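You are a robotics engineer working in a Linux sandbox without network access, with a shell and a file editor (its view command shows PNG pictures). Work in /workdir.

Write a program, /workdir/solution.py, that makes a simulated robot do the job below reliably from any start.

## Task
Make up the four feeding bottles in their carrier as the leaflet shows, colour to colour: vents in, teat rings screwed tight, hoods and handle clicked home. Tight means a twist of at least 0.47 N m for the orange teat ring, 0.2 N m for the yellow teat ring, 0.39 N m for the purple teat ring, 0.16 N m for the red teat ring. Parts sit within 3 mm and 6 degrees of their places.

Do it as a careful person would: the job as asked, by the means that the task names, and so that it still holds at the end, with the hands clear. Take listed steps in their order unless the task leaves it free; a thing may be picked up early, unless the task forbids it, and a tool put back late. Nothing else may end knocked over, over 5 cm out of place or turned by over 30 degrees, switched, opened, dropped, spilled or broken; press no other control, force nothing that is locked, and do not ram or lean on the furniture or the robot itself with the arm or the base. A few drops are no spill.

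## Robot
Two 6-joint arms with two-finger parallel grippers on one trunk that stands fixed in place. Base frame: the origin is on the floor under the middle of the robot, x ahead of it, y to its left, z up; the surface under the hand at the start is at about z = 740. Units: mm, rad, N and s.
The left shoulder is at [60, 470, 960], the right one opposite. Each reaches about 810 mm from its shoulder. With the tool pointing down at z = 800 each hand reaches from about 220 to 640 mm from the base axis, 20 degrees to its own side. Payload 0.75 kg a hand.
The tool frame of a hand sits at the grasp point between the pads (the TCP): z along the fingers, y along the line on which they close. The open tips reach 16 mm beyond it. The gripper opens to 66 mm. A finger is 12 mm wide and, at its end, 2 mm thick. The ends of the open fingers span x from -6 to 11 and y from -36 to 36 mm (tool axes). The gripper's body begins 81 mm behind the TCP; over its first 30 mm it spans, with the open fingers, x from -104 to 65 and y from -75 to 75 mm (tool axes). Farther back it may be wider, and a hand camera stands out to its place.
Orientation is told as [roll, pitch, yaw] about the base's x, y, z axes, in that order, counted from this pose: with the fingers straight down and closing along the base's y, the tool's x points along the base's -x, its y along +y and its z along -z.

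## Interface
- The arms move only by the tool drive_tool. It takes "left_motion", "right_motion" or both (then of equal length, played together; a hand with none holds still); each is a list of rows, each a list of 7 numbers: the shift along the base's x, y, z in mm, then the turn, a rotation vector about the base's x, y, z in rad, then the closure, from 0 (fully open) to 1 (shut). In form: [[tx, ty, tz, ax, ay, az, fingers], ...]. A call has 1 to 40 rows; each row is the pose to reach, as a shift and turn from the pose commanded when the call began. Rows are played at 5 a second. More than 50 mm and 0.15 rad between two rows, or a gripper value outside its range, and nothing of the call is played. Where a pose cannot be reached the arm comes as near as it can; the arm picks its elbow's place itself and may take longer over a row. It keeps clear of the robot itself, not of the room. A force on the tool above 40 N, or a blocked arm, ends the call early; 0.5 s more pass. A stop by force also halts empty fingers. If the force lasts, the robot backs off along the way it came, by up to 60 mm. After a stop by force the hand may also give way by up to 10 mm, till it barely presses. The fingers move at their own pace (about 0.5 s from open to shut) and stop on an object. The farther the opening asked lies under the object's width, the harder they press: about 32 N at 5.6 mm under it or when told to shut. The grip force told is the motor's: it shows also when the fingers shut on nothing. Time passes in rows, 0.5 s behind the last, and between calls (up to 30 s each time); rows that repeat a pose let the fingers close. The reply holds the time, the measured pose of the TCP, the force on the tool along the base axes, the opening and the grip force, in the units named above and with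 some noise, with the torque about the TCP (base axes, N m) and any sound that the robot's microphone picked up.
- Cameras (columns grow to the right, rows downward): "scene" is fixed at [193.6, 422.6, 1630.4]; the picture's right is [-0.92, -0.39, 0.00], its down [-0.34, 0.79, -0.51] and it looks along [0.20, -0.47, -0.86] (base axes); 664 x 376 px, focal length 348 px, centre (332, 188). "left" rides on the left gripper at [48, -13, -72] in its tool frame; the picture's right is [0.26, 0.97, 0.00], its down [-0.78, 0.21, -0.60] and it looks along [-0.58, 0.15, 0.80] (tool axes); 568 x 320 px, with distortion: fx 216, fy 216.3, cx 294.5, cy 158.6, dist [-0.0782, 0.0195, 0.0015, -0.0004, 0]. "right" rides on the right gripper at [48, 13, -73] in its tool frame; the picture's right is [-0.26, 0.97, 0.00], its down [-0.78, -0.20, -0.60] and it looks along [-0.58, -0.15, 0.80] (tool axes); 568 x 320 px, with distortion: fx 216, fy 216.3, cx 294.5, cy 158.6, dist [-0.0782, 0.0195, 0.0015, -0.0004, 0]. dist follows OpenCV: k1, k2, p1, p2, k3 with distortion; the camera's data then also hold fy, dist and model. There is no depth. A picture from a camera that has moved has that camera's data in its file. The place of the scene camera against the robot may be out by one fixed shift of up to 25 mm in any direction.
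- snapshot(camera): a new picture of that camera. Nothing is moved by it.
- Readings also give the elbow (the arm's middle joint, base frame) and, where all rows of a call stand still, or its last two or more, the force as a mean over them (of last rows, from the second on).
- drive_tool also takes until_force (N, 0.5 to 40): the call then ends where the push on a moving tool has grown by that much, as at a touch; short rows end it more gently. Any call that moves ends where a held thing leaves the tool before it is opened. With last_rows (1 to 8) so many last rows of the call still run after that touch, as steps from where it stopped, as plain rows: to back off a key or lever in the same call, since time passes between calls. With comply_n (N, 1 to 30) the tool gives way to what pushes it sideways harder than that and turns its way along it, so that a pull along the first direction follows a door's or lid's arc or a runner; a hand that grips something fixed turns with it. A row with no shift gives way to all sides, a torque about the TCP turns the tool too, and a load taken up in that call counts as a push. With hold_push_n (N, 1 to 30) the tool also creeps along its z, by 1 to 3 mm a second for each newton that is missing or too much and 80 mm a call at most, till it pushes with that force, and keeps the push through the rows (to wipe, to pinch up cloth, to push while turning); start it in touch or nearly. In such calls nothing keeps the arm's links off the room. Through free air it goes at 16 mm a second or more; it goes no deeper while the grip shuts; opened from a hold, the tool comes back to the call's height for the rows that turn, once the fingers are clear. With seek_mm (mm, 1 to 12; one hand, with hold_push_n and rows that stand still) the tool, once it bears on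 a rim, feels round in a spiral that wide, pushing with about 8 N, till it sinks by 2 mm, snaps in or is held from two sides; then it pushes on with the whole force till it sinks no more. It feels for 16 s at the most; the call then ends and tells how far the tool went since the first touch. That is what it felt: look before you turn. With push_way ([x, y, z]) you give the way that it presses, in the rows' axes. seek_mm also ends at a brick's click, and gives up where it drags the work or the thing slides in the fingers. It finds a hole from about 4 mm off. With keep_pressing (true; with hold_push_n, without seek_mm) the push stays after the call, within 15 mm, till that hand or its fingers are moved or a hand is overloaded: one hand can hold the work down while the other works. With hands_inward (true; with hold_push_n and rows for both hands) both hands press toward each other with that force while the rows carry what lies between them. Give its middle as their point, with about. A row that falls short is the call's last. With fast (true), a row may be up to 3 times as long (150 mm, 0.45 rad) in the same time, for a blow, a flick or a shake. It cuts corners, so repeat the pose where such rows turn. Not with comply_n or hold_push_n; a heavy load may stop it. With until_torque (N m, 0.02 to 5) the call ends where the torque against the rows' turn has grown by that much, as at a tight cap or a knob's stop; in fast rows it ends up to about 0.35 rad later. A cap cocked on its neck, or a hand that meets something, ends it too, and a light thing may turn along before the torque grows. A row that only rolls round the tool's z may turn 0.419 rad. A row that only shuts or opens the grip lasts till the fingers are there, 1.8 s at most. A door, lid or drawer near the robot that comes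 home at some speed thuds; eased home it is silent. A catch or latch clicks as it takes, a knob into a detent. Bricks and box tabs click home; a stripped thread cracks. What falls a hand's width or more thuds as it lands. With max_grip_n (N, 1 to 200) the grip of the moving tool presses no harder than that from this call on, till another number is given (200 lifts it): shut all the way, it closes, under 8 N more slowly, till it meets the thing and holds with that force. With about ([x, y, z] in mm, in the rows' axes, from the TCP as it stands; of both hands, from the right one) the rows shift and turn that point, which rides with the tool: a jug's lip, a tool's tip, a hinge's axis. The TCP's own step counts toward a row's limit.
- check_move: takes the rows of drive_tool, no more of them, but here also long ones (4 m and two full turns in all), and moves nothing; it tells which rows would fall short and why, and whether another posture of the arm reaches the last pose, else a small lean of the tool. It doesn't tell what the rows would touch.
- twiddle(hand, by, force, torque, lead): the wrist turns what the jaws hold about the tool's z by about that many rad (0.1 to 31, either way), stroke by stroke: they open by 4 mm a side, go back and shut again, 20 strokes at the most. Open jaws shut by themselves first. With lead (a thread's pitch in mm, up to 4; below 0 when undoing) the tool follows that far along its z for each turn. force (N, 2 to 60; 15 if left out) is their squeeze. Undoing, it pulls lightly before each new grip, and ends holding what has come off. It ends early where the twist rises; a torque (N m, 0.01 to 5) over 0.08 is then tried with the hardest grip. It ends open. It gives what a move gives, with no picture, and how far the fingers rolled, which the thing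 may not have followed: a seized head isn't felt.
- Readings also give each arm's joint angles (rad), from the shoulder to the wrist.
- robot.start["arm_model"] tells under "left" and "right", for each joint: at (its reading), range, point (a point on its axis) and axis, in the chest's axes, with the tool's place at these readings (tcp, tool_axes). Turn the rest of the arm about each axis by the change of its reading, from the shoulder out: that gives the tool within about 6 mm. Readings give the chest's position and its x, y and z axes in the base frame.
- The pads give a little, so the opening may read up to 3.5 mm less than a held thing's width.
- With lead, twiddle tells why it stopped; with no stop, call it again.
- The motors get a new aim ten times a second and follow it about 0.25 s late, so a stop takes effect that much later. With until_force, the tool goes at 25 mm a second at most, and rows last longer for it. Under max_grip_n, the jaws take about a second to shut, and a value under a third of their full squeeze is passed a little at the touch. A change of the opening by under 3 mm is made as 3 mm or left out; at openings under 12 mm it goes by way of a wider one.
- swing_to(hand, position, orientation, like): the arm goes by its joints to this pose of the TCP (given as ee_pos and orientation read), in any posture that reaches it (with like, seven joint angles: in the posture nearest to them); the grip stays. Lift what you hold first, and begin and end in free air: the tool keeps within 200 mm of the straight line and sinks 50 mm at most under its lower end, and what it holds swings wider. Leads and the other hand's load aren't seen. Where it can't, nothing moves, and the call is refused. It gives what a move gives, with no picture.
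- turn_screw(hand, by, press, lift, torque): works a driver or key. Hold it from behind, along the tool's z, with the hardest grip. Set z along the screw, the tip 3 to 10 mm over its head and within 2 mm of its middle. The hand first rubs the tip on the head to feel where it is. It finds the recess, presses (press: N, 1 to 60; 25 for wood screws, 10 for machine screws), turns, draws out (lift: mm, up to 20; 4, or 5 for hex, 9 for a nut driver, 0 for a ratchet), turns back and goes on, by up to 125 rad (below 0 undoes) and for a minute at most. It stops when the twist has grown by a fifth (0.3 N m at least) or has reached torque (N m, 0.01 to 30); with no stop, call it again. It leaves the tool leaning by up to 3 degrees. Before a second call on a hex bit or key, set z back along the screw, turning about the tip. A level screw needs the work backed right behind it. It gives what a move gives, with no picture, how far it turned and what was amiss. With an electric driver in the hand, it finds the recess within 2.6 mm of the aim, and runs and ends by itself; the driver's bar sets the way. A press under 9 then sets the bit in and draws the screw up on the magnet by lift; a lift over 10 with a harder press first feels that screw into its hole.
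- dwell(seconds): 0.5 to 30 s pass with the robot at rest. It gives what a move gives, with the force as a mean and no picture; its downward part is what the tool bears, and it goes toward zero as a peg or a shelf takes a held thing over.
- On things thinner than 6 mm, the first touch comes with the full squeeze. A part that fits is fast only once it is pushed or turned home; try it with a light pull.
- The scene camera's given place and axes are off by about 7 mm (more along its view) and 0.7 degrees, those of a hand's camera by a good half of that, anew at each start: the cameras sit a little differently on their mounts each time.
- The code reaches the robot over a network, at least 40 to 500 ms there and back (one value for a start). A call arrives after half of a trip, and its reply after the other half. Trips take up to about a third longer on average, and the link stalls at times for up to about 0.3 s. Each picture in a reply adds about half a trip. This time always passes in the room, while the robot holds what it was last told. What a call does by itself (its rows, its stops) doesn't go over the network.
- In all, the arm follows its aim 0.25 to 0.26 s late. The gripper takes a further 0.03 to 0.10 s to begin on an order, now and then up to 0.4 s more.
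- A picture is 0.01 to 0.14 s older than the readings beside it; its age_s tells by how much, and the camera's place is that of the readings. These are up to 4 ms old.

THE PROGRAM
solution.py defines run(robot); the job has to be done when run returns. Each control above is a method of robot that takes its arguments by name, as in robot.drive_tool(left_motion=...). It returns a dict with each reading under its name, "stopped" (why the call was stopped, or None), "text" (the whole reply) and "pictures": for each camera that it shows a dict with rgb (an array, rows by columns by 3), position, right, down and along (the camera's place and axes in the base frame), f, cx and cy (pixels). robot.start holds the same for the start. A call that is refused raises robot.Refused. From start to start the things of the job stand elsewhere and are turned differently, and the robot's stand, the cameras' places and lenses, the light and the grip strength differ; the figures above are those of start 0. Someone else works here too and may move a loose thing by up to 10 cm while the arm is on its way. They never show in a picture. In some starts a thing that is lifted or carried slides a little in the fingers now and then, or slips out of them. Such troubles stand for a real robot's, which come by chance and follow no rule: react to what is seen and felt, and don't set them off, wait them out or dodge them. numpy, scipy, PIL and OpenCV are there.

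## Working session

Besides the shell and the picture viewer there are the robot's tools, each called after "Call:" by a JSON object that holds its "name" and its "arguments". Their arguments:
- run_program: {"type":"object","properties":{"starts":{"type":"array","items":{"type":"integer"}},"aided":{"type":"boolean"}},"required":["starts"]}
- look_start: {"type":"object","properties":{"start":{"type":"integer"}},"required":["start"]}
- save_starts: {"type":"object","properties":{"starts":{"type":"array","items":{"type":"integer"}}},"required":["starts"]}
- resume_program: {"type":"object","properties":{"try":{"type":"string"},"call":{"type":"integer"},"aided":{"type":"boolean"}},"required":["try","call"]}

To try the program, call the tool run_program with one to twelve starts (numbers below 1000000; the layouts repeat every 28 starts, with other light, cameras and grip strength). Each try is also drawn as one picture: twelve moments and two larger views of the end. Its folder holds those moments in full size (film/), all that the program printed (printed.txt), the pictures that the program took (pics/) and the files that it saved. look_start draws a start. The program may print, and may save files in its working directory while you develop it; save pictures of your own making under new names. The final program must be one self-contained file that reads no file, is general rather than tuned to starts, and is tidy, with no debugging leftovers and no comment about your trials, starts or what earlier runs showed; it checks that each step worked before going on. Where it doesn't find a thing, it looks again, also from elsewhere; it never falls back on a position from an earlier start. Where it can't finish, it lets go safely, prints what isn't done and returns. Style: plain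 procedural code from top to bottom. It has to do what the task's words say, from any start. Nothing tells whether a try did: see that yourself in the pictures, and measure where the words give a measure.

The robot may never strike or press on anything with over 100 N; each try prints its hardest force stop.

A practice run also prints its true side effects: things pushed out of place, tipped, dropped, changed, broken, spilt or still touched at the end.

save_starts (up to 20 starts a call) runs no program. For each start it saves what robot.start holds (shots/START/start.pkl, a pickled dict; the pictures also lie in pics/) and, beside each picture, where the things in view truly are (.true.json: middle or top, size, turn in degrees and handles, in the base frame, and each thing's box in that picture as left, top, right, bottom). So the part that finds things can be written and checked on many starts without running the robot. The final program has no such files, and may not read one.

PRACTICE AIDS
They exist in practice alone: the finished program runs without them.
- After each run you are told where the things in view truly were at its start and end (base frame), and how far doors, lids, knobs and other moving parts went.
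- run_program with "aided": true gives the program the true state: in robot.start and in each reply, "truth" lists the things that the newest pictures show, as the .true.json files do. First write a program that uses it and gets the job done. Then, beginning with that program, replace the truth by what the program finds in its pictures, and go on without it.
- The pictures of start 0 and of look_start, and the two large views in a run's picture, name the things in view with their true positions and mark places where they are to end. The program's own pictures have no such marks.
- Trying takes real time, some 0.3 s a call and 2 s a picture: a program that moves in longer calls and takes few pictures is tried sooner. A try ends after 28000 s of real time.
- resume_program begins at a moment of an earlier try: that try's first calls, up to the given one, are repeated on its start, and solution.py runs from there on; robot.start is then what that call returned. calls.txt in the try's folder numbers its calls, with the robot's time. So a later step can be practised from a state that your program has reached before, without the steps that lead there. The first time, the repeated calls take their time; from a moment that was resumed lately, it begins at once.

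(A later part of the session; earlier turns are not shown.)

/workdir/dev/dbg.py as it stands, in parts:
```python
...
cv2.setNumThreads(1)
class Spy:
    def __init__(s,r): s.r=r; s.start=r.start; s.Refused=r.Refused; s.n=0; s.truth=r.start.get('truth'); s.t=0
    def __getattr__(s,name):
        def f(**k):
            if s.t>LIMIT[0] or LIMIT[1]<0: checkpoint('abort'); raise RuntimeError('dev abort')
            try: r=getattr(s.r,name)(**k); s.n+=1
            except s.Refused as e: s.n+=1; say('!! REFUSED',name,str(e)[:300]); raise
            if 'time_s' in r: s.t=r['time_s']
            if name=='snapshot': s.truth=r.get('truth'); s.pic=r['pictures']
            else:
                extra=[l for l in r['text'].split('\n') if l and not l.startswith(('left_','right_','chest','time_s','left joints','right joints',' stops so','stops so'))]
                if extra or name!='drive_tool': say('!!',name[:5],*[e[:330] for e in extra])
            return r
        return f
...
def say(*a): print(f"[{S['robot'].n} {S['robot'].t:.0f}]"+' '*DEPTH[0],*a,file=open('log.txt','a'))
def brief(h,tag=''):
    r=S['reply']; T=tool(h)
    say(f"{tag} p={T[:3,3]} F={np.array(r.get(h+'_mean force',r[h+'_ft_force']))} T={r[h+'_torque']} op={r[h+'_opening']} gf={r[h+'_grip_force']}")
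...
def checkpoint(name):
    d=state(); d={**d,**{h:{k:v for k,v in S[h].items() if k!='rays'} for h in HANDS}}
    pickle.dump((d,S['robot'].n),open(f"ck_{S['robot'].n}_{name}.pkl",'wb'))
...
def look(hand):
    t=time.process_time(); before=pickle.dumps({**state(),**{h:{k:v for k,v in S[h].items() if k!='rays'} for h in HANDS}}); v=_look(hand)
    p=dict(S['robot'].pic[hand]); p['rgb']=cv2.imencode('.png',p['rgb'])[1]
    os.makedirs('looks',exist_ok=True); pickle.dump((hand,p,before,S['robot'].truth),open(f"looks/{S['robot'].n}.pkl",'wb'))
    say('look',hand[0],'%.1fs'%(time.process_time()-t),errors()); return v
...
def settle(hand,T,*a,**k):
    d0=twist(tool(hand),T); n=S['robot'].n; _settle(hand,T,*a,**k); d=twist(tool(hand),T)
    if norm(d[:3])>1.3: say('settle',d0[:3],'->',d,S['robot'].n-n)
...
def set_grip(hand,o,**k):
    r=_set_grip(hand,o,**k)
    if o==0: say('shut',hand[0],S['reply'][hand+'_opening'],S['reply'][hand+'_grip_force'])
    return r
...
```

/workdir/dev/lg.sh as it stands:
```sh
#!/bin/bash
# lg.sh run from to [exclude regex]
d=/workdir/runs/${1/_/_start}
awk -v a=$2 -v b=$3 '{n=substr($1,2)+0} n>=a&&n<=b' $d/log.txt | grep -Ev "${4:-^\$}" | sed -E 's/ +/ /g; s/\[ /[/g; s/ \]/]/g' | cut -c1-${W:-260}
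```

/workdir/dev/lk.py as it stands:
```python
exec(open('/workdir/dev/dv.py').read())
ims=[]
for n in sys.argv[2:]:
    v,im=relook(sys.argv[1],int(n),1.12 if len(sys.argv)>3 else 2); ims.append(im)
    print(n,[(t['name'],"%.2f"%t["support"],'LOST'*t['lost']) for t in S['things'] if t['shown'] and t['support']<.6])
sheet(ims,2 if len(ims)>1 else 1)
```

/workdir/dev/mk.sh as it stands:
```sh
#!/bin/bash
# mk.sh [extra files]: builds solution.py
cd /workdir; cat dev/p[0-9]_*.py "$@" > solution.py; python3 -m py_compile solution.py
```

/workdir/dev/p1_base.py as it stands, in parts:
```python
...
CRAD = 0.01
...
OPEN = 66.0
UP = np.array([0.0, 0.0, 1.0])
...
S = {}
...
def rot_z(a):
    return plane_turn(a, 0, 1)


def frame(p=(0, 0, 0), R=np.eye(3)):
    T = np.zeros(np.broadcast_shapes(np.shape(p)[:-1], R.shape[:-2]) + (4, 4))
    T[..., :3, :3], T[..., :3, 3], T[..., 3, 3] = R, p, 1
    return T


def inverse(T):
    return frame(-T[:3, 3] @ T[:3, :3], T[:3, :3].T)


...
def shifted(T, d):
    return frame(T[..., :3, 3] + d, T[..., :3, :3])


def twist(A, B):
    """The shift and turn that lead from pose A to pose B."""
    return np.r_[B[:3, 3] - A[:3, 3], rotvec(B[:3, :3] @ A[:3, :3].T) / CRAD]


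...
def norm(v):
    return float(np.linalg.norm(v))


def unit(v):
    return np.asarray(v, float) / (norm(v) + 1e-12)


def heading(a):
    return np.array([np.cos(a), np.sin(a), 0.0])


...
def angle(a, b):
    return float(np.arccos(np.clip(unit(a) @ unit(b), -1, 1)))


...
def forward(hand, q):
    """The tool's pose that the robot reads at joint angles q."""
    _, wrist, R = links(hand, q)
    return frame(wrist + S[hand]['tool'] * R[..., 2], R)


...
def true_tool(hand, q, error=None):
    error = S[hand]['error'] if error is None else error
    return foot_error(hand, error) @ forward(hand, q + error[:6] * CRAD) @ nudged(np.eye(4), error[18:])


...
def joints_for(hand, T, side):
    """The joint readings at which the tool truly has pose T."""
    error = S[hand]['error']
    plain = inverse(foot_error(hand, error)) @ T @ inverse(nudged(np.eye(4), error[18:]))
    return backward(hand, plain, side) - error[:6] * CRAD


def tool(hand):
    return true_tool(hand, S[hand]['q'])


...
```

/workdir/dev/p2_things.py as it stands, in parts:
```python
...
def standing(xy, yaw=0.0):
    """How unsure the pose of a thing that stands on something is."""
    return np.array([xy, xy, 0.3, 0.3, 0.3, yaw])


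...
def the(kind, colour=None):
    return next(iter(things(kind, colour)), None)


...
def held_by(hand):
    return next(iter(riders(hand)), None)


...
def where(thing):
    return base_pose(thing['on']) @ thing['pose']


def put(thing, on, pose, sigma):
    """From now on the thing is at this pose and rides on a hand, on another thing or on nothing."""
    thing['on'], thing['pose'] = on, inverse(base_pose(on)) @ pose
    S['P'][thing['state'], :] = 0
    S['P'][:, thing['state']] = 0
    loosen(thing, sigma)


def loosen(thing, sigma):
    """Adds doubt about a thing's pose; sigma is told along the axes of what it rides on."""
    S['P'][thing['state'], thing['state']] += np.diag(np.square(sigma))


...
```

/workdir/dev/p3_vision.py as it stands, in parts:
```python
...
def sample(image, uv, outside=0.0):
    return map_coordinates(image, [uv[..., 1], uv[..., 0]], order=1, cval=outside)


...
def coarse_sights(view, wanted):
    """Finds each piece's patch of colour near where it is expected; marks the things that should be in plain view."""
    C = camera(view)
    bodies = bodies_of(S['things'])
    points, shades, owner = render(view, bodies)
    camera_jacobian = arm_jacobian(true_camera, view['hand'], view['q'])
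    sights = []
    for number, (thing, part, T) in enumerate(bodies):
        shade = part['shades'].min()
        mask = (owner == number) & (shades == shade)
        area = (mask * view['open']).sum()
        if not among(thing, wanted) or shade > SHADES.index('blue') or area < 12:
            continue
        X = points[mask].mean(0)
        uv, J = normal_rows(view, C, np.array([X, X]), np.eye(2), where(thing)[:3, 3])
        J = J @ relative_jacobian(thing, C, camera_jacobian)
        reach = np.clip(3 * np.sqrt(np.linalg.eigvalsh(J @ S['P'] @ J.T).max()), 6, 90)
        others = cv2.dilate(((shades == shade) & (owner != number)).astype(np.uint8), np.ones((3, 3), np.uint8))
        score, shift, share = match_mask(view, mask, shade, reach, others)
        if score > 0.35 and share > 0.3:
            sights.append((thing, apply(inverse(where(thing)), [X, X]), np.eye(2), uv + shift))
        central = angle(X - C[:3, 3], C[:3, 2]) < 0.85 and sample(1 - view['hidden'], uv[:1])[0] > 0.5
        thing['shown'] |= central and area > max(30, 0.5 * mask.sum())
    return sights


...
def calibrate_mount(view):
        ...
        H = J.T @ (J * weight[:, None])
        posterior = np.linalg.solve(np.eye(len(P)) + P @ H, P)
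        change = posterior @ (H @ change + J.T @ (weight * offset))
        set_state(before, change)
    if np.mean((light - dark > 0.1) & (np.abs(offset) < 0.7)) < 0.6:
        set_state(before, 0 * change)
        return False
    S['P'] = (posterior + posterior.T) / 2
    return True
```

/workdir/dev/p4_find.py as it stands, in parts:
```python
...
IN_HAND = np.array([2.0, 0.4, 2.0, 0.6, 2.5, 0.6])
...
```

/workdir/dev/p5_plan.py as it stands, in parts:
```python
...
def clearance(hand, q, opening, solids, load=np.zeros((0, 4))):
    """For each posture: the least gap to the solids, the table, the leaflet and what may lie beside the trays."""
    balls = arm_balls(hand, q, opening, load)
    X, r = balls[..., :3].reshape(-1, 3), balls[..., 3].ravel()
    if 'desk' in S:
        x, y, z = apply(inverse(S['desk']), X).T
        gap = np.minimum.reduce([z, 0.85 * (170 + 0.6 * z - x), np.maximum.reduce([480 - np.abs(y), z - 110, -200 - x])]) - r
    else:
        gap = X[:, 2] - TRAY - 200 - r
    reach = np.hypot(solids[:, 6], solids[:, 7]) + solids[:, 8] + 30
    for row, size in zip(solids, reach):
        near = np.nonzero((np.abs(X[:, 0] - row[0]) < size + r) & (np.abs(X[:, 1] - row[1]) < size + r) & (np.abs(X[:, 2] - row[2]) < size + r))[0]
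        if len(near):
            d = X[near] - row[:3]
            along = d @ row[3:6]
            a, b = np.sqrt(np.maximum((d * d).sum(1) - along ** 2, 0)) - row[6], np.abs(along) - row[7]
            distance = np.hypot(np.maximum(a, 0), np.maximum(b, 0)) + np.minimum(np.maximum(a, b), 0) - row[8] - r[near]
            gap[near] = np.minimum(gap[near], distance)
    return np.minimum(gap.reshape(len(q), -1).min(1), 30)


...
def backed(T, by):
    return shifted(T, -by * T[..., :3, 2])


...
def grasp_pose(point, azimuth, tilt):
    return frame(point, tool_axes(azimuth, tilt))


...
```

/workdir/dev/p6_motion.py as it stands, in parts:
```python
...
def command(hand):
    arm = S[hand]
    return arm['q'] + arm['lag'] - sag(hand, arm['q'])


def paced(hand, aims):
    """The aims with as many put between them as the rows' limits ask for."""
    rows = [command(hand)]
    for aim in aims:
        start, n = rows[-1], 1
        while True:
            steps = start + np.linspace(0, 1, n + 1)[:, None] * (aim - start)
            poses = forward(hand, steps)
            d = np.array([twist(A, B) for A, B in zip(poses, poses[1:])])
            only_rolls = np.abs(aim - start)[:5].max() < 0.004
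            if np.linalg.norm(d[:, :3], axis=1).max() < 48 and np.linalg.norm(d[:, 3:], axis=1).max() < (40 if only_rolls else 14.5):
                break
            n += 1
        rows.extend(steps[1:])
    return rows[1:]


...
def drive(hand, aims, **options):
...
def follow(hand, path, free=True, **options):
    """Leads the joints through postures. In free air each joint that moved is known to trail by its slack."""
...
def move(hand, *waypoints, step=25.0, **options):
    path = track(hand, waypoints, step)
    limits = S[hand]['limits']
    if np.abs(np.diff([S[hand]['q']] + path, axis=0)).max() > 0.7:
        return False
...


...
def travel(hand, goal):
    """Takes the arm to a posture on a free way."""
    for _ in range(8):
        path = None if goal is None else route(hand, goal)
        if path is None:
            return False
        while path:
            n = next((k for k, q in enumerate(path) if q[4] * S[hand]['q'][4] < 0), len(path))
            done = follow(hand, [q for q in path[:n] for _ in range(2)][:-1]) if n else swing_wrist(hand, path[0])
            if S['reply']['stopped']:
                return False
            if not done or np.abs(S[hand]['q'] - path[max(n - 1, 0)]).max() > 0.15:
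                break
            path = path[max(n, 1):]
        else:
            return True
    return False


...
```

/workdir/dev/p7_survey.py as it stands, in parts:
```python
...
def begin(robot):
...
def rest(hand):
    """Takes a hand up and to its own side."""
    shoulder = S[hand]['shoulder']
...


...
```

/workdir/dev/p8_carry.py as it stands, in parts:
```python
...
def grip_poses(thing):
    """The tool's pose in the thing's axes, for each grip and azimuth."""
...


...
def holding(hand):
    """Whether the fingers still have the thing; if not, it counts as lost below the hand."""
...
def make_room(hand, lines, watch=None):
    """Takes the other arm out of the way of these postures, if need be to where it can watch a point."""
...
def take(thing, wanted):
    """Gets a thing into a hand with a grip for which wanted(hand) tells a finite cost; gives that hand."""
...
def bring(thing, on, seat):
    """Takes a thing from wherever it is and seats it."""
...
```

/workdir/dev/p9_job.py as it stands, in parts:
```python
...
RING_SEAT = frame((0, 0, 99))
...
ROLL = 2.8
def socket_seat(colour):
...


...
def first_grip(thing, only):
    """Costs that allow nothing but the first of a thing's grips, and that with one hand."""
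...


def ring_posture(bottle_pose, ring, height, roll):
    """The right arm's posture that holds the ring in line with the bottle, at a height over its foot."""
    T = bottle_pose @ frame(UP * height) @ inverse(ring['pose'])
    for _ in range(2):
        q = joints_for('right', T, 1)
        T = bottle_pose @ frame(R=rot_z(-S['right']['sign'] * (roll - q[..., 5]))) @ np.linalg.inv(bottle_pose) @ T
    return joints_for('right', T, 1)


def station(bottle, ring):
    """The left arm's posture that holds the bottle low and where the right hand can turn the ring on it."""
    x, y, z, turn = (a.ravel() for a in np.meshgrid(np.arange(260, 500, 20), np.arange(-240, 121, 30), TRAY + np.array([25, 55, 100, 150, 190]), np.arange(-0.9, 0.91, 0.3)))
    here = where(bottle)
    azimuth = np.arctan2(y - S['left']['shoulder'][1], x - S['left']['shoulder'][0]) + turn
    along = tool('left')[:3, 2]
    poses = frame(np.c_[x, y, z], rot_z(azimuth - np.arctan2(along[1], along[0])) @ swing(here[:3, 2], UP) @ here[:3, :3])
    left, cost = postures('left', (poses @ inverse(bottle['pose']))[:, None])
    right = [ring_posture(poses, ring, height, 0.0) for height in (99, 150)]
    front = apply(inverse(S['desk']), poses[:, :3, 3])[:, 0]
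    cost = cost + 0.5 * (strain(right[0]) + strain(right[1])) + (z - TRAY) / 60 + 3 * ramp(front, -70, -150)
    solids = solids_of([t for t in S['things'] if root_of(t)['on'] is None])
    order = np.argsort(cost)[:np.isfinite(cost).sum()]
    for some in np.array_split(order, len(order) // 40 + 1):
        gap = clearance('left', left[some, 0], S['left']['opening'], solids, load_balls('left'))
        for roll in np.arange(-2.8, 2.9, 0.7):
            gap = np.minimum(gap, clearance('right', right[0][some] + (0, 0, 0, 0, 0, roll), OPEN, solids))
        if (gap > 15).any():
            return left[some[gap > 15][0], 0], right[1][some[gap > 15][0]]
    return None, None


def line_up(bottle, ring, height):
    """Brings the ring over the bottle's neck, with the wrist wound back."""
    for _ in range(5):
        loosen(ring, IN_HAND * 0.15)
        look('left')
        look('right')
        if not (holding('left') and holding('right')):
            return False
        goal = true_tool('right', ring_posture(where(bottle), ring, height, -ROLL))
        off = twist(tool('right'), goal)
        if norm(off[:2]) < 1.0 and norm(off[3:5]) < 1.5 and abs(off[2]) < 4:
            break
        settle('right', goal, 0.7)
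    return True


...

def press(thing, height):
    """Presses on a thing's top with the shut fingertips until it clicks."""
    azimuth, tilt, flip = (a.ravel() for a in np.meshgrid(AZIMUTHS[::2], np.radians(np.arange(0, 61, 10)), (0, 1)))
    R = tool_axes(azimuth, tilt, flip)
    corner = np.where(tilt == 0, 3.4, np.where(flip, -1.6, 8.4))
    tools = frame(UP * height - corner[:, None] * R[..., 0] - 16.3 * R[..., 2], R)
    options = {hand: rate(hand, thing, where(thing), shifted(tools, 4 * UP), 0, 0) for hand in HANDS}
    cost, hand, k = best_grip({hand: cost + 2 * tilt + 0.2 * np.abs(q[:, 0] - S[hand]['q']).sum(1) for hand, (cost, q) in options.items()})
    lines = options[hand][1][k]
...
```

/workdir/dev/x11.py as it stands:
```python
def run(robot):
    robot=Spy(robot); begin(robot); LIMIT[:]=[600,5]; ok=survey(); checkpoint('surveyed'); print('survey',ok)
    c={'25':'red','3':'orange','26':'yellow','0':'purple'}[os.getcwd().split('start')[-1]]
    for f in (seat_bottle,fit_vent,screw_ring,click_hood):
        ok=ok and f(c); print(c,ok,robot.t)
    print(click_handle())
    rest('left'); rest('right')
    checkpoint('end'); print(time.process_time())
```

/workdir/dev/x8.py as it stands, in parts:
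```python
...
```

View /workdir/runs/021_start3/film.png

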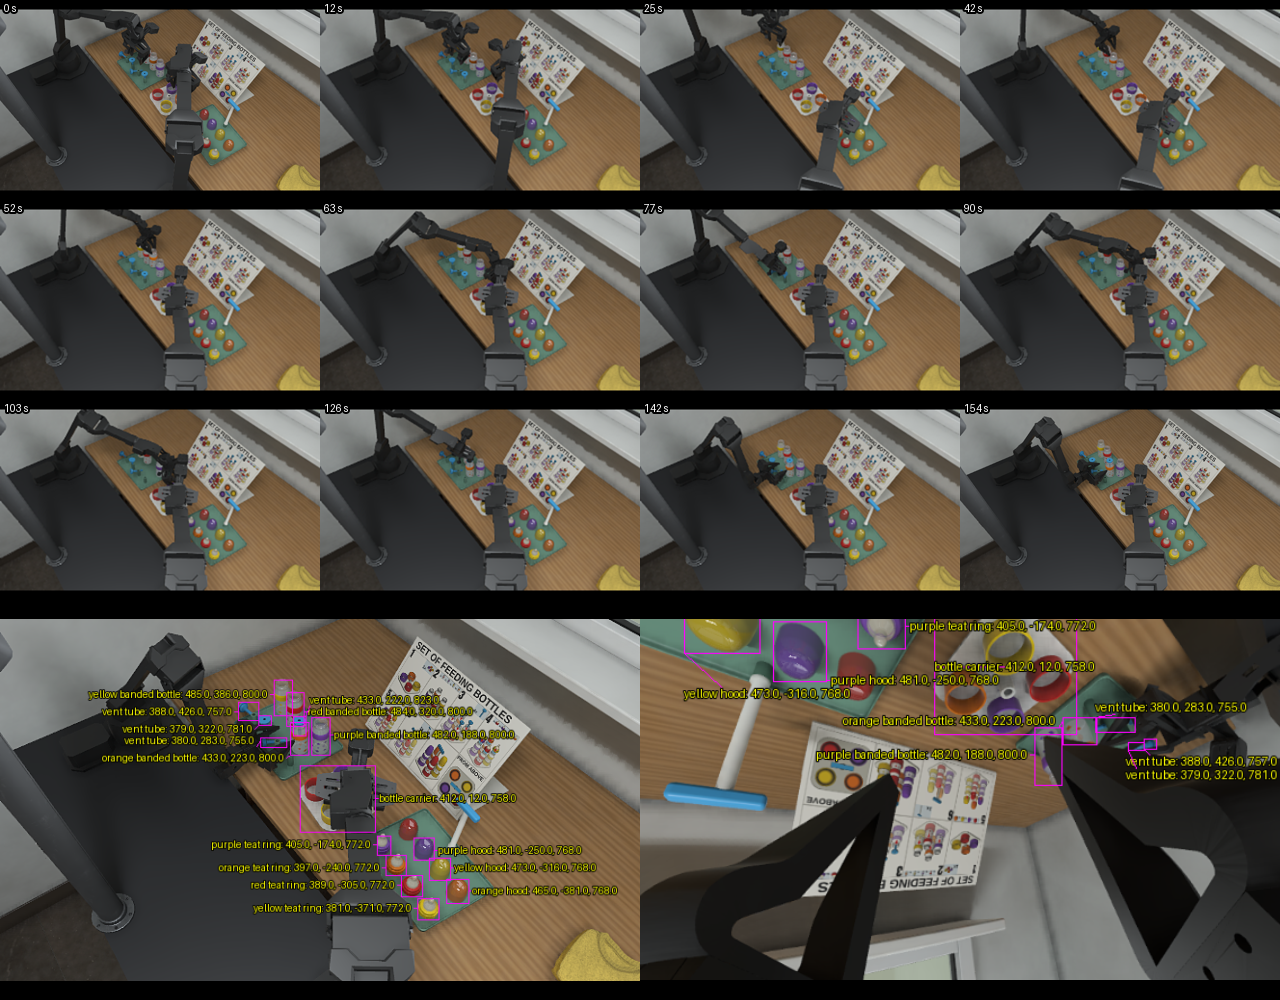

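```bash
cd /workdir/dev; python3 - <<'EOF'
def sub(f,a,b,n=1):
    s=open(f).read(); assert s.count(a)>=1,(f,a); open(f,'w').write(s.replace(a,b) if n==0 else s.replace(a,b,n))
sub('p5_plan.py',"""    reach = np.hypot(solids[:, 6]""","""    gap = np.minimum(gap, np.maximum(X[:, 0] - 240, X[:, 2] - 822) - r)
    reach = np.hypot(solids[:, 6]""")
sub('p5_plan.py',"the least gap to the solids, the table, the leaflet and what may lie beside the trays","the least gap to the solids, the table, the leaflet, what may lie beside the trays, and the robot's plate")
sub('p3_vision.py',"central = angle(X - C[:3, 3], C[:3, 2]) < 0.85 and sample(1 - view['hidden'], uv[:1])[0] > 0.5",
 "central = angle(X - C[:3, 3], C[:3, 2]) < 0.85 and sample(1 - view['hidden'], uv[:1])[0] > 0.5\n        central &= thing['on'] is not None or unit(X - C[:3, 3])[2] < -0.3")
sub('p6_motion.py',"only_rolls = np.abs(aim - start)[:5].max() < 0.004","only_rolls = np.abs(aim - start)[:5].max() < 1e-6")
sub('p6_motion.py',"""        while path:
""","""        start = S[hand]['q']
        while path:
""")
sub('p6_motion.py',"""        else:
            return True
    return False


def lean_on""","""        else:
            return True
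        if norm(S[hand]['q'] - start) < 0.05:
            break
    return False


def lean_on""")
s=open('p9_job.py').read()
a=s.index('def ring_posture('); b=s.index('def station(')
s=s[:a]+'''def ring_posture(bottle_pose, hold, height, roll):
    """The right arm's posture that has the ring in line with the bottle at a height over its foot; hold is the ring's pose in the hand."""
    T = bottle_pose @ frame(UP * height) @ inverse(hold)
    for _ in range(2):
        q = joints_for('right', T, 1)
        T = bottle_pose @ frame(R=rot_z(-S['right']['sign'] * (roll - q[..., 5]))) @ np.linalg.inv(bottle_pose) @ T
    return joints_for('right', T, 1)


'''+s[b:]
s=s.replace("right = [ring_posture(poses, ring, height, 0.0) for height in (99, 150)]","right = [ring_posture(poses, hold, height, 0.0) for height in (95, 150)]")
s=s.replace("def station(bottle, ring):","def station(bottle, hold):")
s=s.replace("return left[some[gap > 15][0], 0], right[1][some[gap > 15][0]]\n    return None, None","return left[some[gap > 15][0], 0]\n    return None")
a=s.index('def line_up('); b=s.index('def press(')
s=s[:a]+'''def ring_height(bottle, hold):
    return (inverse(where(bottle)) @ tool('right') @ hold)[2, 3]


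def turn_ring(axis, hold, heights, roll, step=0.14, **options):
    """Rolls the right wrist to an angle, round a fixed axis and from one height on it to another."""
    start = S['right']['q'][5]
    shares = np.linspace(0, 1, 2 + int(abs(roll - start) / step))[1:]
    path = [ring_posture(axis, hold, np.interp(s, (0, 1), heights), start + s * (roll - start)) for s in shares]
    r = follow('right', path, free=False, **options)
    brief('right', 'roll %.2f rel %s' % (S['right']['q'][5], (inverse(where(held_by('left'))) @ tool('right') @ hold)[:3, 3]))
    return r


def set_ring_on(bottle, ring):
    """Brings the ring down over the bottle's neck. Gives the bottle's pose before they touched."""
    for _ in range(4):
        over = true_tool('right', ring_posture(where(bottle), ring['pose'], 150, 1 - ROLL))
        if not travel('right', joints_for('right', shifted(over, -30 * over[:3, 0]), 1)):
            return None
        loosen(bottle, IN_HAND * 0.7)
        loosen(ring, IN_HAND * 0.3)
        look('right')
        look('left')
        move('right', over, true_tool('right', ring_posture(where(bottle), ring['pose'], 126, 1 - ROLL)), step=15)
        look('left')
        look('right')
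        if not (holding('left') and holding('right')):
            return None
        axis = where(bottle)
        for _ in range(5):
            goal = true_tool('right', ring_posture(axis, ring['pose'], 124, 1 - ROLL))
            if norm(twist(tool('right'), goal)[:2]) < 1.1:
                break
            move('right', goal)
        say('off', twist(tool('right'), goal))
        move('right', true_tool('right', ring_posture(axis, ring['pose'], 101, 1 - ROLL)), step=4, free=False)
        brief('right', 'landed %s' % (inverse(where(bottle)) @ where(ring))[:3, 3])
        turn_ring(axis, ring['pose'], (101, 99), -ROLL)
        if ring_height(bottle, ring['pose']) < 109:
            return axis
        move('right', shifted(tool('right'), 30 * UP))
    return None


def release_ring(bottle, ring, hold):
    height = ring_height(bottle, hold)
    lean_on('right', ring_posture(S['axis'], hold, height, S['right']['q'][5]), np.zeros(3), 1)
    set_grip('right', OPEN, max_grip_n=200)
    put(ring, bottle, where(bottle) @ frame(UP * height), np.array([0.5, 0.5, 2.0, 2.0, 2.0, 0]))
    look('left')
    say('ring', height, ring['pose'][:3, 3], ring['pose'][:3, 2] * 57)


def regrip_ring(bottle, ring, force):
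    hold = inverse(grip_poses(ring)[0, 0])
    S['axis'] = where(bottle)
    here = command('right')
    drive('right', [np.r_[here[:5], -ROLL]])
    goal = true_tool('right', ring_posture(S['axis'], hold, ring['pose'][2, 3] - 3, -ROLL))
    settle('right', goal, 1.5)
    set_grip('right', 0, max_grip_n=force)
    return hold @ frame(UP * 3)


def tighten(bottle, ring):
    for _ in range(3):
        hold = regrip_ring(bottle, ring, 8)
        h = ring_height(bottle, hold)
        if not turn_ring(S['axis'], hold, (h - 3, h - 6), ROLL, until_torque=0.07):
            break
        release_ring(bottle, ring, hold)
    checkpoint('snug')
    drive('right', [command('right')] * 3, max_grip_n=200)
    brief('right', 'full grip')
    for k in range(14):
        aim = command('right') + (0, 0, 0, 0, 0, 0.02)
        drive('right', [aim] * 3)
        brief('right', 'cmd %.3f q %.3f left %s' % (aim[5], S['reply']['right_joint angles'][6], S['reply']['left_torque']))
    for k in range(6):
        aim = command('right') - (0, 0, 0, 0, 0, 0.015)
        drive('right', [aim] * 3)
        brief('right', 'cmd %.3f q %.3f left %s' % (aim[5], S['reply']['right_joint angles'][6], S['reply']['left_torque']))
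    release_ring(bottle, ring, hold)
    move('right', backed(tool('right'), 75))
    return True


def screw_ring(colour):
    bottle, ring = the('bottle', colour), the('ring', colour)
    if not (take(bottle, first_grip(bottle, 'left')) and take(ring, first_grip(ring, 'right'))):
        return False
    left = station(bottle, ring['pose'])
    if left is None or not (make_room('left', left[None]) and travel('left', left)):
        return False
    checkpoint('station')
    return screw_on(colour)


def screw_on(colour):
    bottle, ring = the('bottle', colour), the('ring', colour)
    S['axis'] = set_ring_on(bottle, ring)
    if S['axis'] is None:
        return False
    turn_ring(S['axis'], ring['pose'], (97, 95), ROLL, until_torque=0.25)
    release_ring(bottle, ring, ring['pose'])
    tighten(bottle, ring)
    put(ring, bottle, where(bottle) @ RING_SEAT, standing(0.5))
    rest('right')
    return bring(bottle, the('carrier'), socket_seat(colour))


'''+s[b:]
open('p9_job.py','w').write(s)
EOF
cat > x13.py <<'EOF'
def run(robot):
    robot=Spy(robot); begin(robot)
    hand='left'; now=forward(hand,command(hand))
    for y in (200,):
      for x in (150,200,230,260,290):
        out=[]
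        for z in (880,860,840,820,800,780):
            T=grasp_pose(np.array([x,y,z])+200*heading(-.3),-.3,1.53)
            t=robot.r.check_move(left_motion=[[*map(float,twist(now,T)*np.repeat([1,CRAD],3)),0]])['text']; out.append('B' if 'body' in t else 's' if 'short' in t else '.')
        print(x,y,''.join(out))
    print(t)
EOF
cd ..; dev/mk.sh dev/dbg.py dev/x13.py
```

```text
(no output)
```

Call:
{"name": "run_program", "arguments": {"starts": [3], "aided": true}}

```text
start 3: the program ran to its end; ended at 2 s after 30 calls; force stops 0; side effects: none; picture: runs/023_start3/film.png
truly, at the start (base frame, mm): bottle carrier middle [412.0, 12.0, 758.0], turned 173.0 degrees; orange banded bottle middle [482.0, 253.0, 800.0], turned -91.0 degrees; vent tube middle [386.0, 426.0, 757.0], turned -169.0 degrees; yellow banded bottle middle [484.0, 385.0, 800.0], turned -91.0 degrees; vent tube middle [378.0, 322.0, 781.0], turned 89.0 degrees; purple banded bottle middle [480.0, 187.0, 800.0], turned -91.0 degrees; vent tube middle [379.0, 283.0, 755.0], turned -81.0 degrees; red banded bottle middle [483.0, 319.0, 800.0], turned -91.0 degrees; vent tube middle [375.0, 190.0, 781.0], turned 89.0 degrees; orange teat ring middle [397.0, -240.0, 772.0], turned 83.0 degrees; orange hood middle [465.0, -381.0, 768.0], turned 83.0 degrees; yellow teat ring middle [381.0, -371.0, 772.0], turned 83.0 degrees; yellow hood middle [473.0, -316.0, 768.0], turned 83.0 degrees; purple teat ring middle [405.0, -174.0, 772.0], turned 83.0 degrees; purple hood middle [481.0, -250.0, 768.0], turned 83.0 degrees; red teat ring middle [389.0, -305.0, 772.0], turned 83.0 degrees
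truly, at the end (base frame, mm): bottle carrier middle [412.0, 12.0, 758.0], turned 173.0 degrees; orange banded bottle middle [482.0, 253.0, 800.0], turned -91.0 degrees; vent tube middle [386.0, 426.0, 757.0], turned -169.0 degrees; yellow banded bottle middle [484.0, 385.0, 800.0], turned -91.0 degrees; vent tube middle [378.0, 322.0, 781.0], turned 89.0 degrees; purple banded bottle middle [480.0, 187.0, 800.0], turned -91.0 degrees; vent tube middle [379.0, 283.0, 755.0], turned -81.0 degrees; red banded bottle middle [483.0, 319.0, 800.0], turned -91.0 degrees; vent tube middle [375.0, 190.0, 781.0], turned 89.0 degrees; orange teat ring middle [397.0, -240.0, 772.0], turned 83.0 degrees; orange hood middle [465.0, -381.0, 768.0], turned 83.0 degrees; yellow teat ring middle [381.0, -371.0, 772.0], turned 83.0 degrees; yellow hood middle [473.0, -316.0, 768.0], turned 83.0 degrees; purple teat ring middle [405.0, -174.0, 772.0], turned 83.0 degrees; purple hood middle [481.0, -250.0, 768.0], turned 83.0 degrees; red teat ring middle [389.0, -305.0, 772.0], turned 83.0 degrees
150 200 ..BBBB
200 200 ...BBB
230 200 ......
260 200 ......
290 200 ......
every row is in reach
```

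```bash
cd /workdir; sed -i 's/X\[:, 0\] - 240, X\[:, 2\] - 822/X[:, 0] - 205, X[:, 2] - 818/' dev/p5_plan.py; python3 - <<'EOF'
s=open('/workdir/dev/dbg.py').read()
s=s.replace("raise RuntimeError('dev abort')","raise Abort()")
s=s.replace("class Spy:","class Abort(Exception): pass\nclass Spy:")
open('/workdir/dev/dbg.py','w').write(s)
open('/workdir/dev/tail.py','w').write('''
_run=run
def run(robot):
    try: _run(robot)
    except Abort: print('ABORT')
    except Exception:
        import traceback; open('trace.txt','w').write(traceback.format_exc()); print(traceback.format_exc()[-500:]); checkpoint('crash')
''')
EOF
dev/mk.sh dev/dbg.py dev/x11.py dev/tail.py
```

```text
(no output)
```

Call:
{"name": "run_program", "arguments": {"starts": [25,3], "aided": true}}

```text
start 25: the program ran to its end; ended at 383 s after 264 calls; force stops 0; side effects: feed bottle red is still touched; picture: runs/024_start25/film.png
truly, at the start (base frame, mm): bottle carrier middle [428.0, -18.0, 758.0], turned -82.0 degrees; orange banded bottle middle [481.0, 211.0, 800.0], turned -97.0 degrees; vent tube middle [413.0, 363.0, 755.0], turned 44.0 degrees; yellow banded bottle middle [498.0, 342.0, 800.0], turned -97.0 degrees; vent tube middle [404.0, 318.0, 755.0], turned -90.0 degrees; purple banded bottle middle [473.0, 146.0, 800.0], turned -97.0 degrees; vent tube middle [337.0, 211.0, 755.0], turned 165.0 degrees; red banded bottle middle [489.0, 277.0, 800.0], turned -97.0 degrees; vent tube middle [368.0, 159.0, 781.0], turned 83.0 degrees; orange teat ring middle [345.0, -269.0, 772.0], turned 90.0 degrees; orange hood middle [428.0, -401.0, 768.0], turned 90.0 degrees; yellow teat ring middle [344.0, -401.0, 772.0], turned 90.0 degrees; yellow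 hood middle [428.0, -335.0, 768.0], turned 90.0 degrees; purple teat ring middle [345.0, -203.0, 772.0], turned 90.0 degrees; purple hood middle [429.0, -269.0, 768.0], turned 90.0 degrees; red teat ring middle [344.0, -335.0, 772.0], turned 90.0 degrees
truly, at the end (base frame, mm): bottle carrier middle [427.0, -18.0, 758.0], turned -83.0 degrees; orange banded bottle middle [480.0, 211.0, 800.0], turned -97.0 degrees; vent tube middle [412.0, 364.0, 755.0], turned 44.0 degrees; yellow banded bottle middle [497.0, 342.0, 800.0], turned -98.0 degrees; vent tube middle [404.0, 319.0, 755.0], turned -90.0 degrees; purple banded bottle middle [472.0, 146.0, 800.0], turned -97.0 degrees; vent tube middle [336.0, 212.0, 755.0], turned 164.0 degrees; red banded bottle middle [380.0, -54.0, 848.0], turned -80.0 degrees; vent tube middle [382.0, -61.0, 869.0], turned 150.0 degrees; orange teat ring middle [345.0, -269.0, 772.0], turned 90.0 degrees; orange hood middle [428.0, -401.0, 768.0], turned 90.0 degrees; yellow teat ring middle [344.0, -401.0, 772.0], turned 90.0 degrees; yellow hood middle [428.0, -335.0, 768.0], turned 90.0 degrees; purple teat ring middle [345.0, -203.0, 772.0], turned 90.0 degrees; purple hood middle [429.0, -269.0, 768.0], turned 90.0 degrees; red teat ring middle [387.0, -74.0, 917.0], turned 106.0 degrees
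survey True
red True 83.6
red True 117.8
red False 383.0
red False 383.0
ABORT

start 3: the program ran to its end; ended at 236 s after 203 calls; force stops 0; side effects: none; picture: runs/024_start3/film.png
truly, at the start (base frame, mm): bottle carrier middle [412.0, 12.0, 758.0], turned 173.0 degrees; orange banded bottle middle [482.0, 253.0, 800.0], turned -91.0 degrees; vent tube middle [386.0, 426.0, 757.0], turned -169.0 degrees; yellow banded bottle middle [484.0, 385.0, 800.0], turned -91.0 degrees; vent tube middle [378.0, 322.0, 781.0], turned 89.0 degrees; purple banded bottle middle [480.0, 187.0, 800.0], turned -91.0 degrees; vent tube middle [379.0, 283.0, 755.0], turned -81.0 degrees; red banded bottle middle [483.0, 319.0, 800.0], turned -91.0 degrees; vent tube middle [375.0, 190.0, 781.0], turned 89.0 degrees; orange teat ring middle [397.0, -240.0, 772.0], turned 83.0 degrees; orange hood middle [465.0, -381.0, 768.0], turned 83.0 degrees; yellow teat ring middle [381.0, -371.0, 772.0], turned 83.0 degrees; yellow hood middle [473.0, -316.0, 768.0], turned 83.0 degrees; purple teat ring middle [405.0, -174.0, 772.0], turned 83.0 degrees; purple hood middle [481.0, -250.0, 768.0], turned 83.0 degrees; red teat ring middle [389.0, -305.0, 772.0], turned 83.0 degrees
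truly, at the end (base frame, mm): bottle carrier middle [414.0, 12.0, 758.0], turned 173.0 degrees; orange banded bottle middle [453.0, -40.0, 802.0], turned -104.0 degrees; vent tube middle [386.0, 426.0, 757.0], turned -169.0 degrees; yellow banded bottle middle [484.0, 385.0, 800.0], turned -91.0 degrees; vent tube middle [378.0, 322.0, 781.0], turned 89.0 degrees; purple banded bottle middle [480.0, 187.0, 800.0], turned -91.0 degrees; vent tube middle [379.0, 283.0, 755.0], turned -81.0 degrees; red banded bottle middle [483.0, 319.0, 800.0], turned -91.0 degrees; vent tube middle [454.0, -40.0, 825.0], turned 42.0 degrees; orange teat ring middle [397.0, -240.0, 772.0], turned 83.0 degrees; orange hood middle [465.0, -381.0, 768.0], turned 83.0 degrees; yellow teat ring middle [381.0, -371.0, 772.0], turned 83.0 degrees; yellow hood middle [473.0, -316.0, 768.0], turned 83.0 degrees; purple teat ring middle [405.0, -174.0, 772.0], turned 83.0 degrees; purple hood middle [481.0, -250.0, 768.0], turned 83.0 degrees; red teat ring middle [389.0, -305.0, 772.0], turned 83.0 degrees
survey True
orange True 68.1
orange True 96.8
orange False 96.8
orange False 96.8
False
ABORT
```

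```bash
cd /workdir; W=200 dev/lg.sh 024_25 100 200 settle; echo; dev/lg.sh 024_3 74 130 settle
```

```text
[103 153] shut r 47.0 33.1
[105 154] look r 0.4s ok4 rR*8(1,0,0|1) rB*0(1,-4,1|2)
[108 162] look r 0.4s ok4 rR*7(0,-1,1|-1) rB*0(0,0,0|-1)
[109 162] look l 0.3s ok2 rR*8(0,-1,0|-1) rB*5(0,-1,0|-2)
[111 166] look l 0.2s ok2 rR*5(-1,-1,-1|-1) V0 rB*6(1,-2,1|-2)
[112 166] look r 0.5s ok5 rH4 rR*7(0,0,0|-1) V8(0,-1,1|4) rB*4(0,-1,2|-1)
[112 166] off [0.6 0.5 -1. -0.9 -0.2 0.9]
[113 170] landed [-0.3 -2.3 109.4] p=[459.2 -118.2 921.5] F=[0.1 0.2 3.7] T=[0.08, -0.03, -0.04] op=47.0 gf=32.7
[114 172] roll -2.79 rel [0.6 -0.9 109.5] p=[459.7 -117.8 921.7] F=[-0.7 -0.3 1.9] T=[0.02, 0.06, -0.1] op=47.0 gf=32.6
[117 176] look r 0.4s ok4 rR*8(0,0,0|0) rB*0(-1,-1,0|0)
[118 176] look l 0.4s ok2 rR*8(0,-1,-1|0) V0 rB*5(-1,-1,-1|0)
[120 180] look l 0.3s ok1 rR*3(-1,-1,-1|-1) V0 rB*6(-1,0,0|0)
[121 180] look r 0.4s ok6 rR*8(-1,-1,1|-1) V8(-1,-1,1|4) rB*4(-1,0,1|0)
[126 187] off [1.6 -0.7 1. 0.4 -0.2 -0.4]
[127 189] landed [-1.1 0.4 104.] p=[460.5 -116.3 915.7] F=[0.5 1.5 4.5] T=[-0.08, -0.12, -0.02] op=46.8 gf=32.3
[128 192] roll -2.78 rel [-8.4 11.2 104.] p=[453.3 -106.1 915.6] F=[-6.1 -1.5 1.2] T=[0.17, -0.07, -0.52] op=46.4 gf=30.7
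[130 205] roll 2.80 rel [-11.1 13.8 100.1] p=[450. -103.9 910.4] F=[-6.2 -2.1 1.3] T=[0.1, 0.1, 0.11] op=46.4 gf=30.4
[133 207] look l 0.3s ok0 rR0(8,-12,-1|-1) V0(8,-11,0|-1) rB*0(8,-13,1|-1)
[133 207] ring 100.12804131001413 [0. 0. 100.1] [0. 0. 57.]
[138 218] shut r 47.0 7.6
[139 232] !! drive stopped in row 34 (right hand): the torque grew by the amount asked; the commanded pose is now the measured one
[139 232] roll 1.61 rel [-10.4 5.5 97.4] p=[447.5 -111.9 904.2] F=[-3.6 -3.4 -0.4] T=[0.18, -0.15, -0.18] op=45.6 gf=7.8
[140 233] full grip p=[447.7 -111.9 904.1] F=[-0.9 -0.8 0.1] T=[-0.08, -0.02, -0.15] op=44.7 gf=30.3
[141 235] cmd 1.630 q 1.614 left [-0.12, -0.08, -0.01] p=[447.3 -112.2 904.2] F=[-4.5 -3.8 0.1] T=[0.11, -0.03, 0.1] op=44.7 gf=30.2
[142 236] cmd 1.650 q 1.627 left [-0.04, -0.18, -0.15] p=[447.3 -112.2 904.2] F=[1.2 0.8 0.7] T=[-0.21, 0.23, 0.26] op=44.7 gf=30.4
[143 237] cmd 1.670 q 1.642 left [0.14, -0.13, -0.16] p=[447.3 -111.9 903.3] F=[1.6 1.2 0.7] T=[-0.15, 0.09, 0.24] op=44.7 gf=30.7
[144 239] cmd 1.690 q 1.665 left [0.14, -0.25, -0.23] p=[446.5 -112.4 903.2] F=[-0.5 -0.3 0.3] T=[-0.29, 0.47, 0.34] op=44.7 gf=30.6
[145 240] cmd 1.710 q 1.682 left [0.17, -0.35, -0.32] p=[446.5 -112.4 903.1] F=[0.4 0. 0.4] T=[-0.25, 0.53, 0.41] op=44.7 gf=30.7
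[146 242] cmd 1.730 q 1.703 left [0.21, -0.39, -0.3] p=[446.3 -112.3 903.] F=[1. 0.4 0.4] T=[-0.3, 0.55, 0.37] op=44.7 gf=30.6
[147 243] cmd 1.750 q 1.724 left [0.25, -0.45, -0.33] p=[446.3 -112.2 902.9] F=[0.8 0.2 0.5] T=[-0.33, 0.64, 0.46] op=44.7 gf=30.5
[148 244] cmd 1.770 q 1.742 left [0.24, -0.5, -0.38] p=[446.1 -112.1 902.9] F=[1.2 0.1 0.5] T=[-0.33, 0.66, 0.5] op=44.7 gf=30.7
[149 246] cmd 1.790 q 1.761 left [0.19, -0.47, -0.37] p=[445.7 -111.8 902.8] F=[1.4 0.5 0.7] T=[-0.37, 0.64, 0.46] op=44.7 gf=30.5
[150 247] cmd 1.810 q 1.782 left [0.25, -0.49, -0.34] p=[445.5 -111.6 902.7] F=[-0.1 -0.4 0.3] T=[-0.34, 0.59, 0.47] op=44.7 gf=30.1
[151 248] cmd 1.830 q 1.799 left [0.29, -0.49, -0.36] p=[445.4 -111.4 902.7] F=[1.6 1.4 0.6] T=[-0.36, 0.62, 0.46] op=44.7 gf=30.0
[152 250] cmd 1.850 q 1.824 left [0.23, -0.48, -0.37] p=[445.1 -111. 902.6] F=[1.2 1.1 0.7] T=[-0.35, 0.63, 0.42] op=44.7 gf=30.4
[153 251] cmd 1.870 q 1.841 left [0.22, -0.49, -0.3] p=[444.9 -110.7 902.6] F=[1.5 1.4 0.4] T=[-0.34, 0.59, 0.42] op=44.7 gf=30.5
[154 252] cmd 1.890 q 1.866 left [0.29, -0.51, -0.36] p=[444.5 -110.4 902.6] F=[-0.9 -0.4 0.2] T=[-0.34, 0.6, 0.37] op=44.7 gf=29.9
[155 254] cmd 1.875 q 1.862 left [0.23, -0.43, -0.18] p=[444.6 -110.3 902.6] F=[-0.8 -0.3 0.2] T=[-0.27, 0.44, 0.08] op=44.7 gf=30.1
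[156 255] cmd 1.860 q 1.850 left [0.2, -0.3, -0.11] p=[444.9 -110.1 902.6] F=[-0.3 0.6 -0.2] T=[-0.17, 0.25, 0.04] op=44.7 gf=29.8
[157 257] cmd 1.845 q 1.840 left [0.19, -0.28, -0.1] p=[444.9 -110.1 902.6] F=[-0.5 0.3 0.] T=[-0.17, 0.26, -0.01] op=44.7 gf=30.3
[158 258] cmd 1.830 q 1.822 left [0.15, -0.16, -0.05] p=[445.2 -109.9 902.6] F=[-0.9 -0.2 0.1] T=[-0.12, 0.13, -0.06] op=44.7 gf=30.1
[159 259] cmd 1.815 q 1.812 left [0.12, -0.21, -0.04] p=[445.9 -109.5 902.8] F=[1.9 2.5 0.7] T=[-0.19, 0.24, 0.01] op=44.7 gf=30.1
[160 261] cmd 1.800 q 1.798 left [0.19, 0.06, 0.06] p=[445.4 -110. 903.2] F=[-5.2 -3.7 0.2] T=[0.07, -0.21, -0.15] op=44.7 gf=30.5
[163 263] look l 0.4s ok0 rR0(0,7,1|-24) V0(7,-10,0|-25) rB*0(12,-21,-2|-24)
[163 263] ring 96.4307294748761 [0. 0. 96.4] [0. 0. 57.]
[164 266] rest right
[165 269] place left carrier [45. -45. 6.]
[167 272] look r 0.4s ok6 rR5(-1,8,4|-25) V0(6,-9,-1|-25) rB*0(11,-20,-2|-25)
[169 274] look r 0.3s ok9 rR5(-3,8,0|-24) V0(5,-9,-4|-24) rB*0(10,-21,-6|-24)
[170 274] look l 0.4s ok0 rR0(-2,8,-1|-24) V0(5,-9,-5|-24) rB*0(10,-20,-7|-24)
[174 280] look r 0.3s ok8 rR5(-3,8,-1|-25) V0(5,-9,-4|-25) rB*0(9,-20,-6|-25)
[175 280] look l 0.4s ok0 rR0(-3,8,-2|-25) V0(5,-9,-6|-25) rB*0(9,-20,-7|-25)
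[179 286] lower 21 [1. -0. 5.3] [-2.4 3.3 3.9] False
[181 288] look r 0.4s ok6 rR6(-2,7,-1|-23) V0(6,-9,-6|-23) rB*0(9,-20,-7|-23)
[182 288] look l 0.4s ok0 rR0(-3,8,-3|-23) V0(5,-9,-6|-23) rB*0(9,-20,-8|-23)
[186 294] lower 21 [-1.4 -2.2 5.1] [-3. 4. 3.8] False
[188 296] look r 0.4s ok6 rR6(-2,7,-2|-22) V0(5,-9,-5|-23) rB*0(9,-20,-7|-22)
[189 296] look l 0.3s ok0 rR3(-3,7,-2|-22) V0(4,-8,-5|-22) rB*0(8,-19,-7|-22)
[193 302] lower 21 [0.3 -1.7 5.8] [-2.1 3.3 5.3] False
[194 304] place FAILED
[194 304] place left carrier [45. -45. 6.]
[196 306] look r 0.4s ok6 rR5(-3,7,-1|-22) V0(4,-9,-4|-22) rB*0(9,-19,-6|-22)
[197 306] look l 0.2s ok0 rR3(-3,7,-2|-22) V0(4,-8,-5|-22) rB*0(8,-19,-7|-22)

[77 106] look r 0.3s ok4 
[81 110] shut r 14.8 33.1
[83 112] look r 0.5s ok9 
[83 112] place right carrier [0. 0. 6.]
[85 115] look l 0.4s ok9 
[87 120] look l 0.5s ok9 
[88 120] look r 0.4s ok7 Ha*4
[92 126] lower 21 [-0.1 -0.4 -0.7] [-0.7 -1.9 0.7] True
[93 127] lower 4 [1.3 0.3 2.] [0.6 2.6 6.1] True
[96 131] confirm handle [0. 0. 6.] right
[97 131] look r 0.3s ok11 
[98 131] look l 0.3s ok9 
[98 131] seen at [-0.1 -0.2 5.2] [-0. 0.5]
[98 131] confirm FAILED
[98 131] grip h187 tilt 20 flip 0
[98 131] pick left handle 3 0
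[98 131] rest right
[101 137] look l 0.4s ok12 
[104 140] look l 0.3s ok10 
[108 145] shut l 14.8 32.9
[110 146] look l 0.5s ok10 
[110 146] place left carrier [0. 0. 6.]
[112 149] look r 0.5s ok8 
[114 150] look r 0.4s ok8 
[115 150] look l 0.4s ok10 
[119 156] lower 21 [-0.6 -0.8 3.5] [5.8 -8.1 0.6] True
[120 157] lower 4 [-0.5 -0.3 1.5] [0.7 -1.5 2.9] True
[123 161] confirm handle [0. 0. 6.] left
[124 161] look l 0.3s ok11 
[125 161] look r 0.4s ok8 
[125 161] seen at [-0.1 -0.1 4.8] [-0.4 -0.3]
[125 161] confirm FAILED
[125 161] grip h187 tilt 20 flip 0
[125 161] pick left handle 3 0
[127 163] look l 0.3s ok11 
[129 165] look l 0.5s ok10 
```

```bash
cd /workdir/dev; python3 lk.py 024_25 108 120 133 163 >/dev/null; grep -n "left" x8.py | head -30 | cut -c1-220; ls ../runs/01[2-8]*/printed.txt; grep -h "T=" ../runs/018_start25/printed.txt | tail -5 | cut -c1-200
```

```text
6:        L,R='left','right'
../runs/012_start25/printed.txt
../runs/013_start25/printed.txt
../runs/014_start25/printed.txt
../runs/015_start25/printed.txt
../runs/016_start25/printed.txt
../runs/017_start25/printed.txt
../runs/018_start25/printed.txt
```

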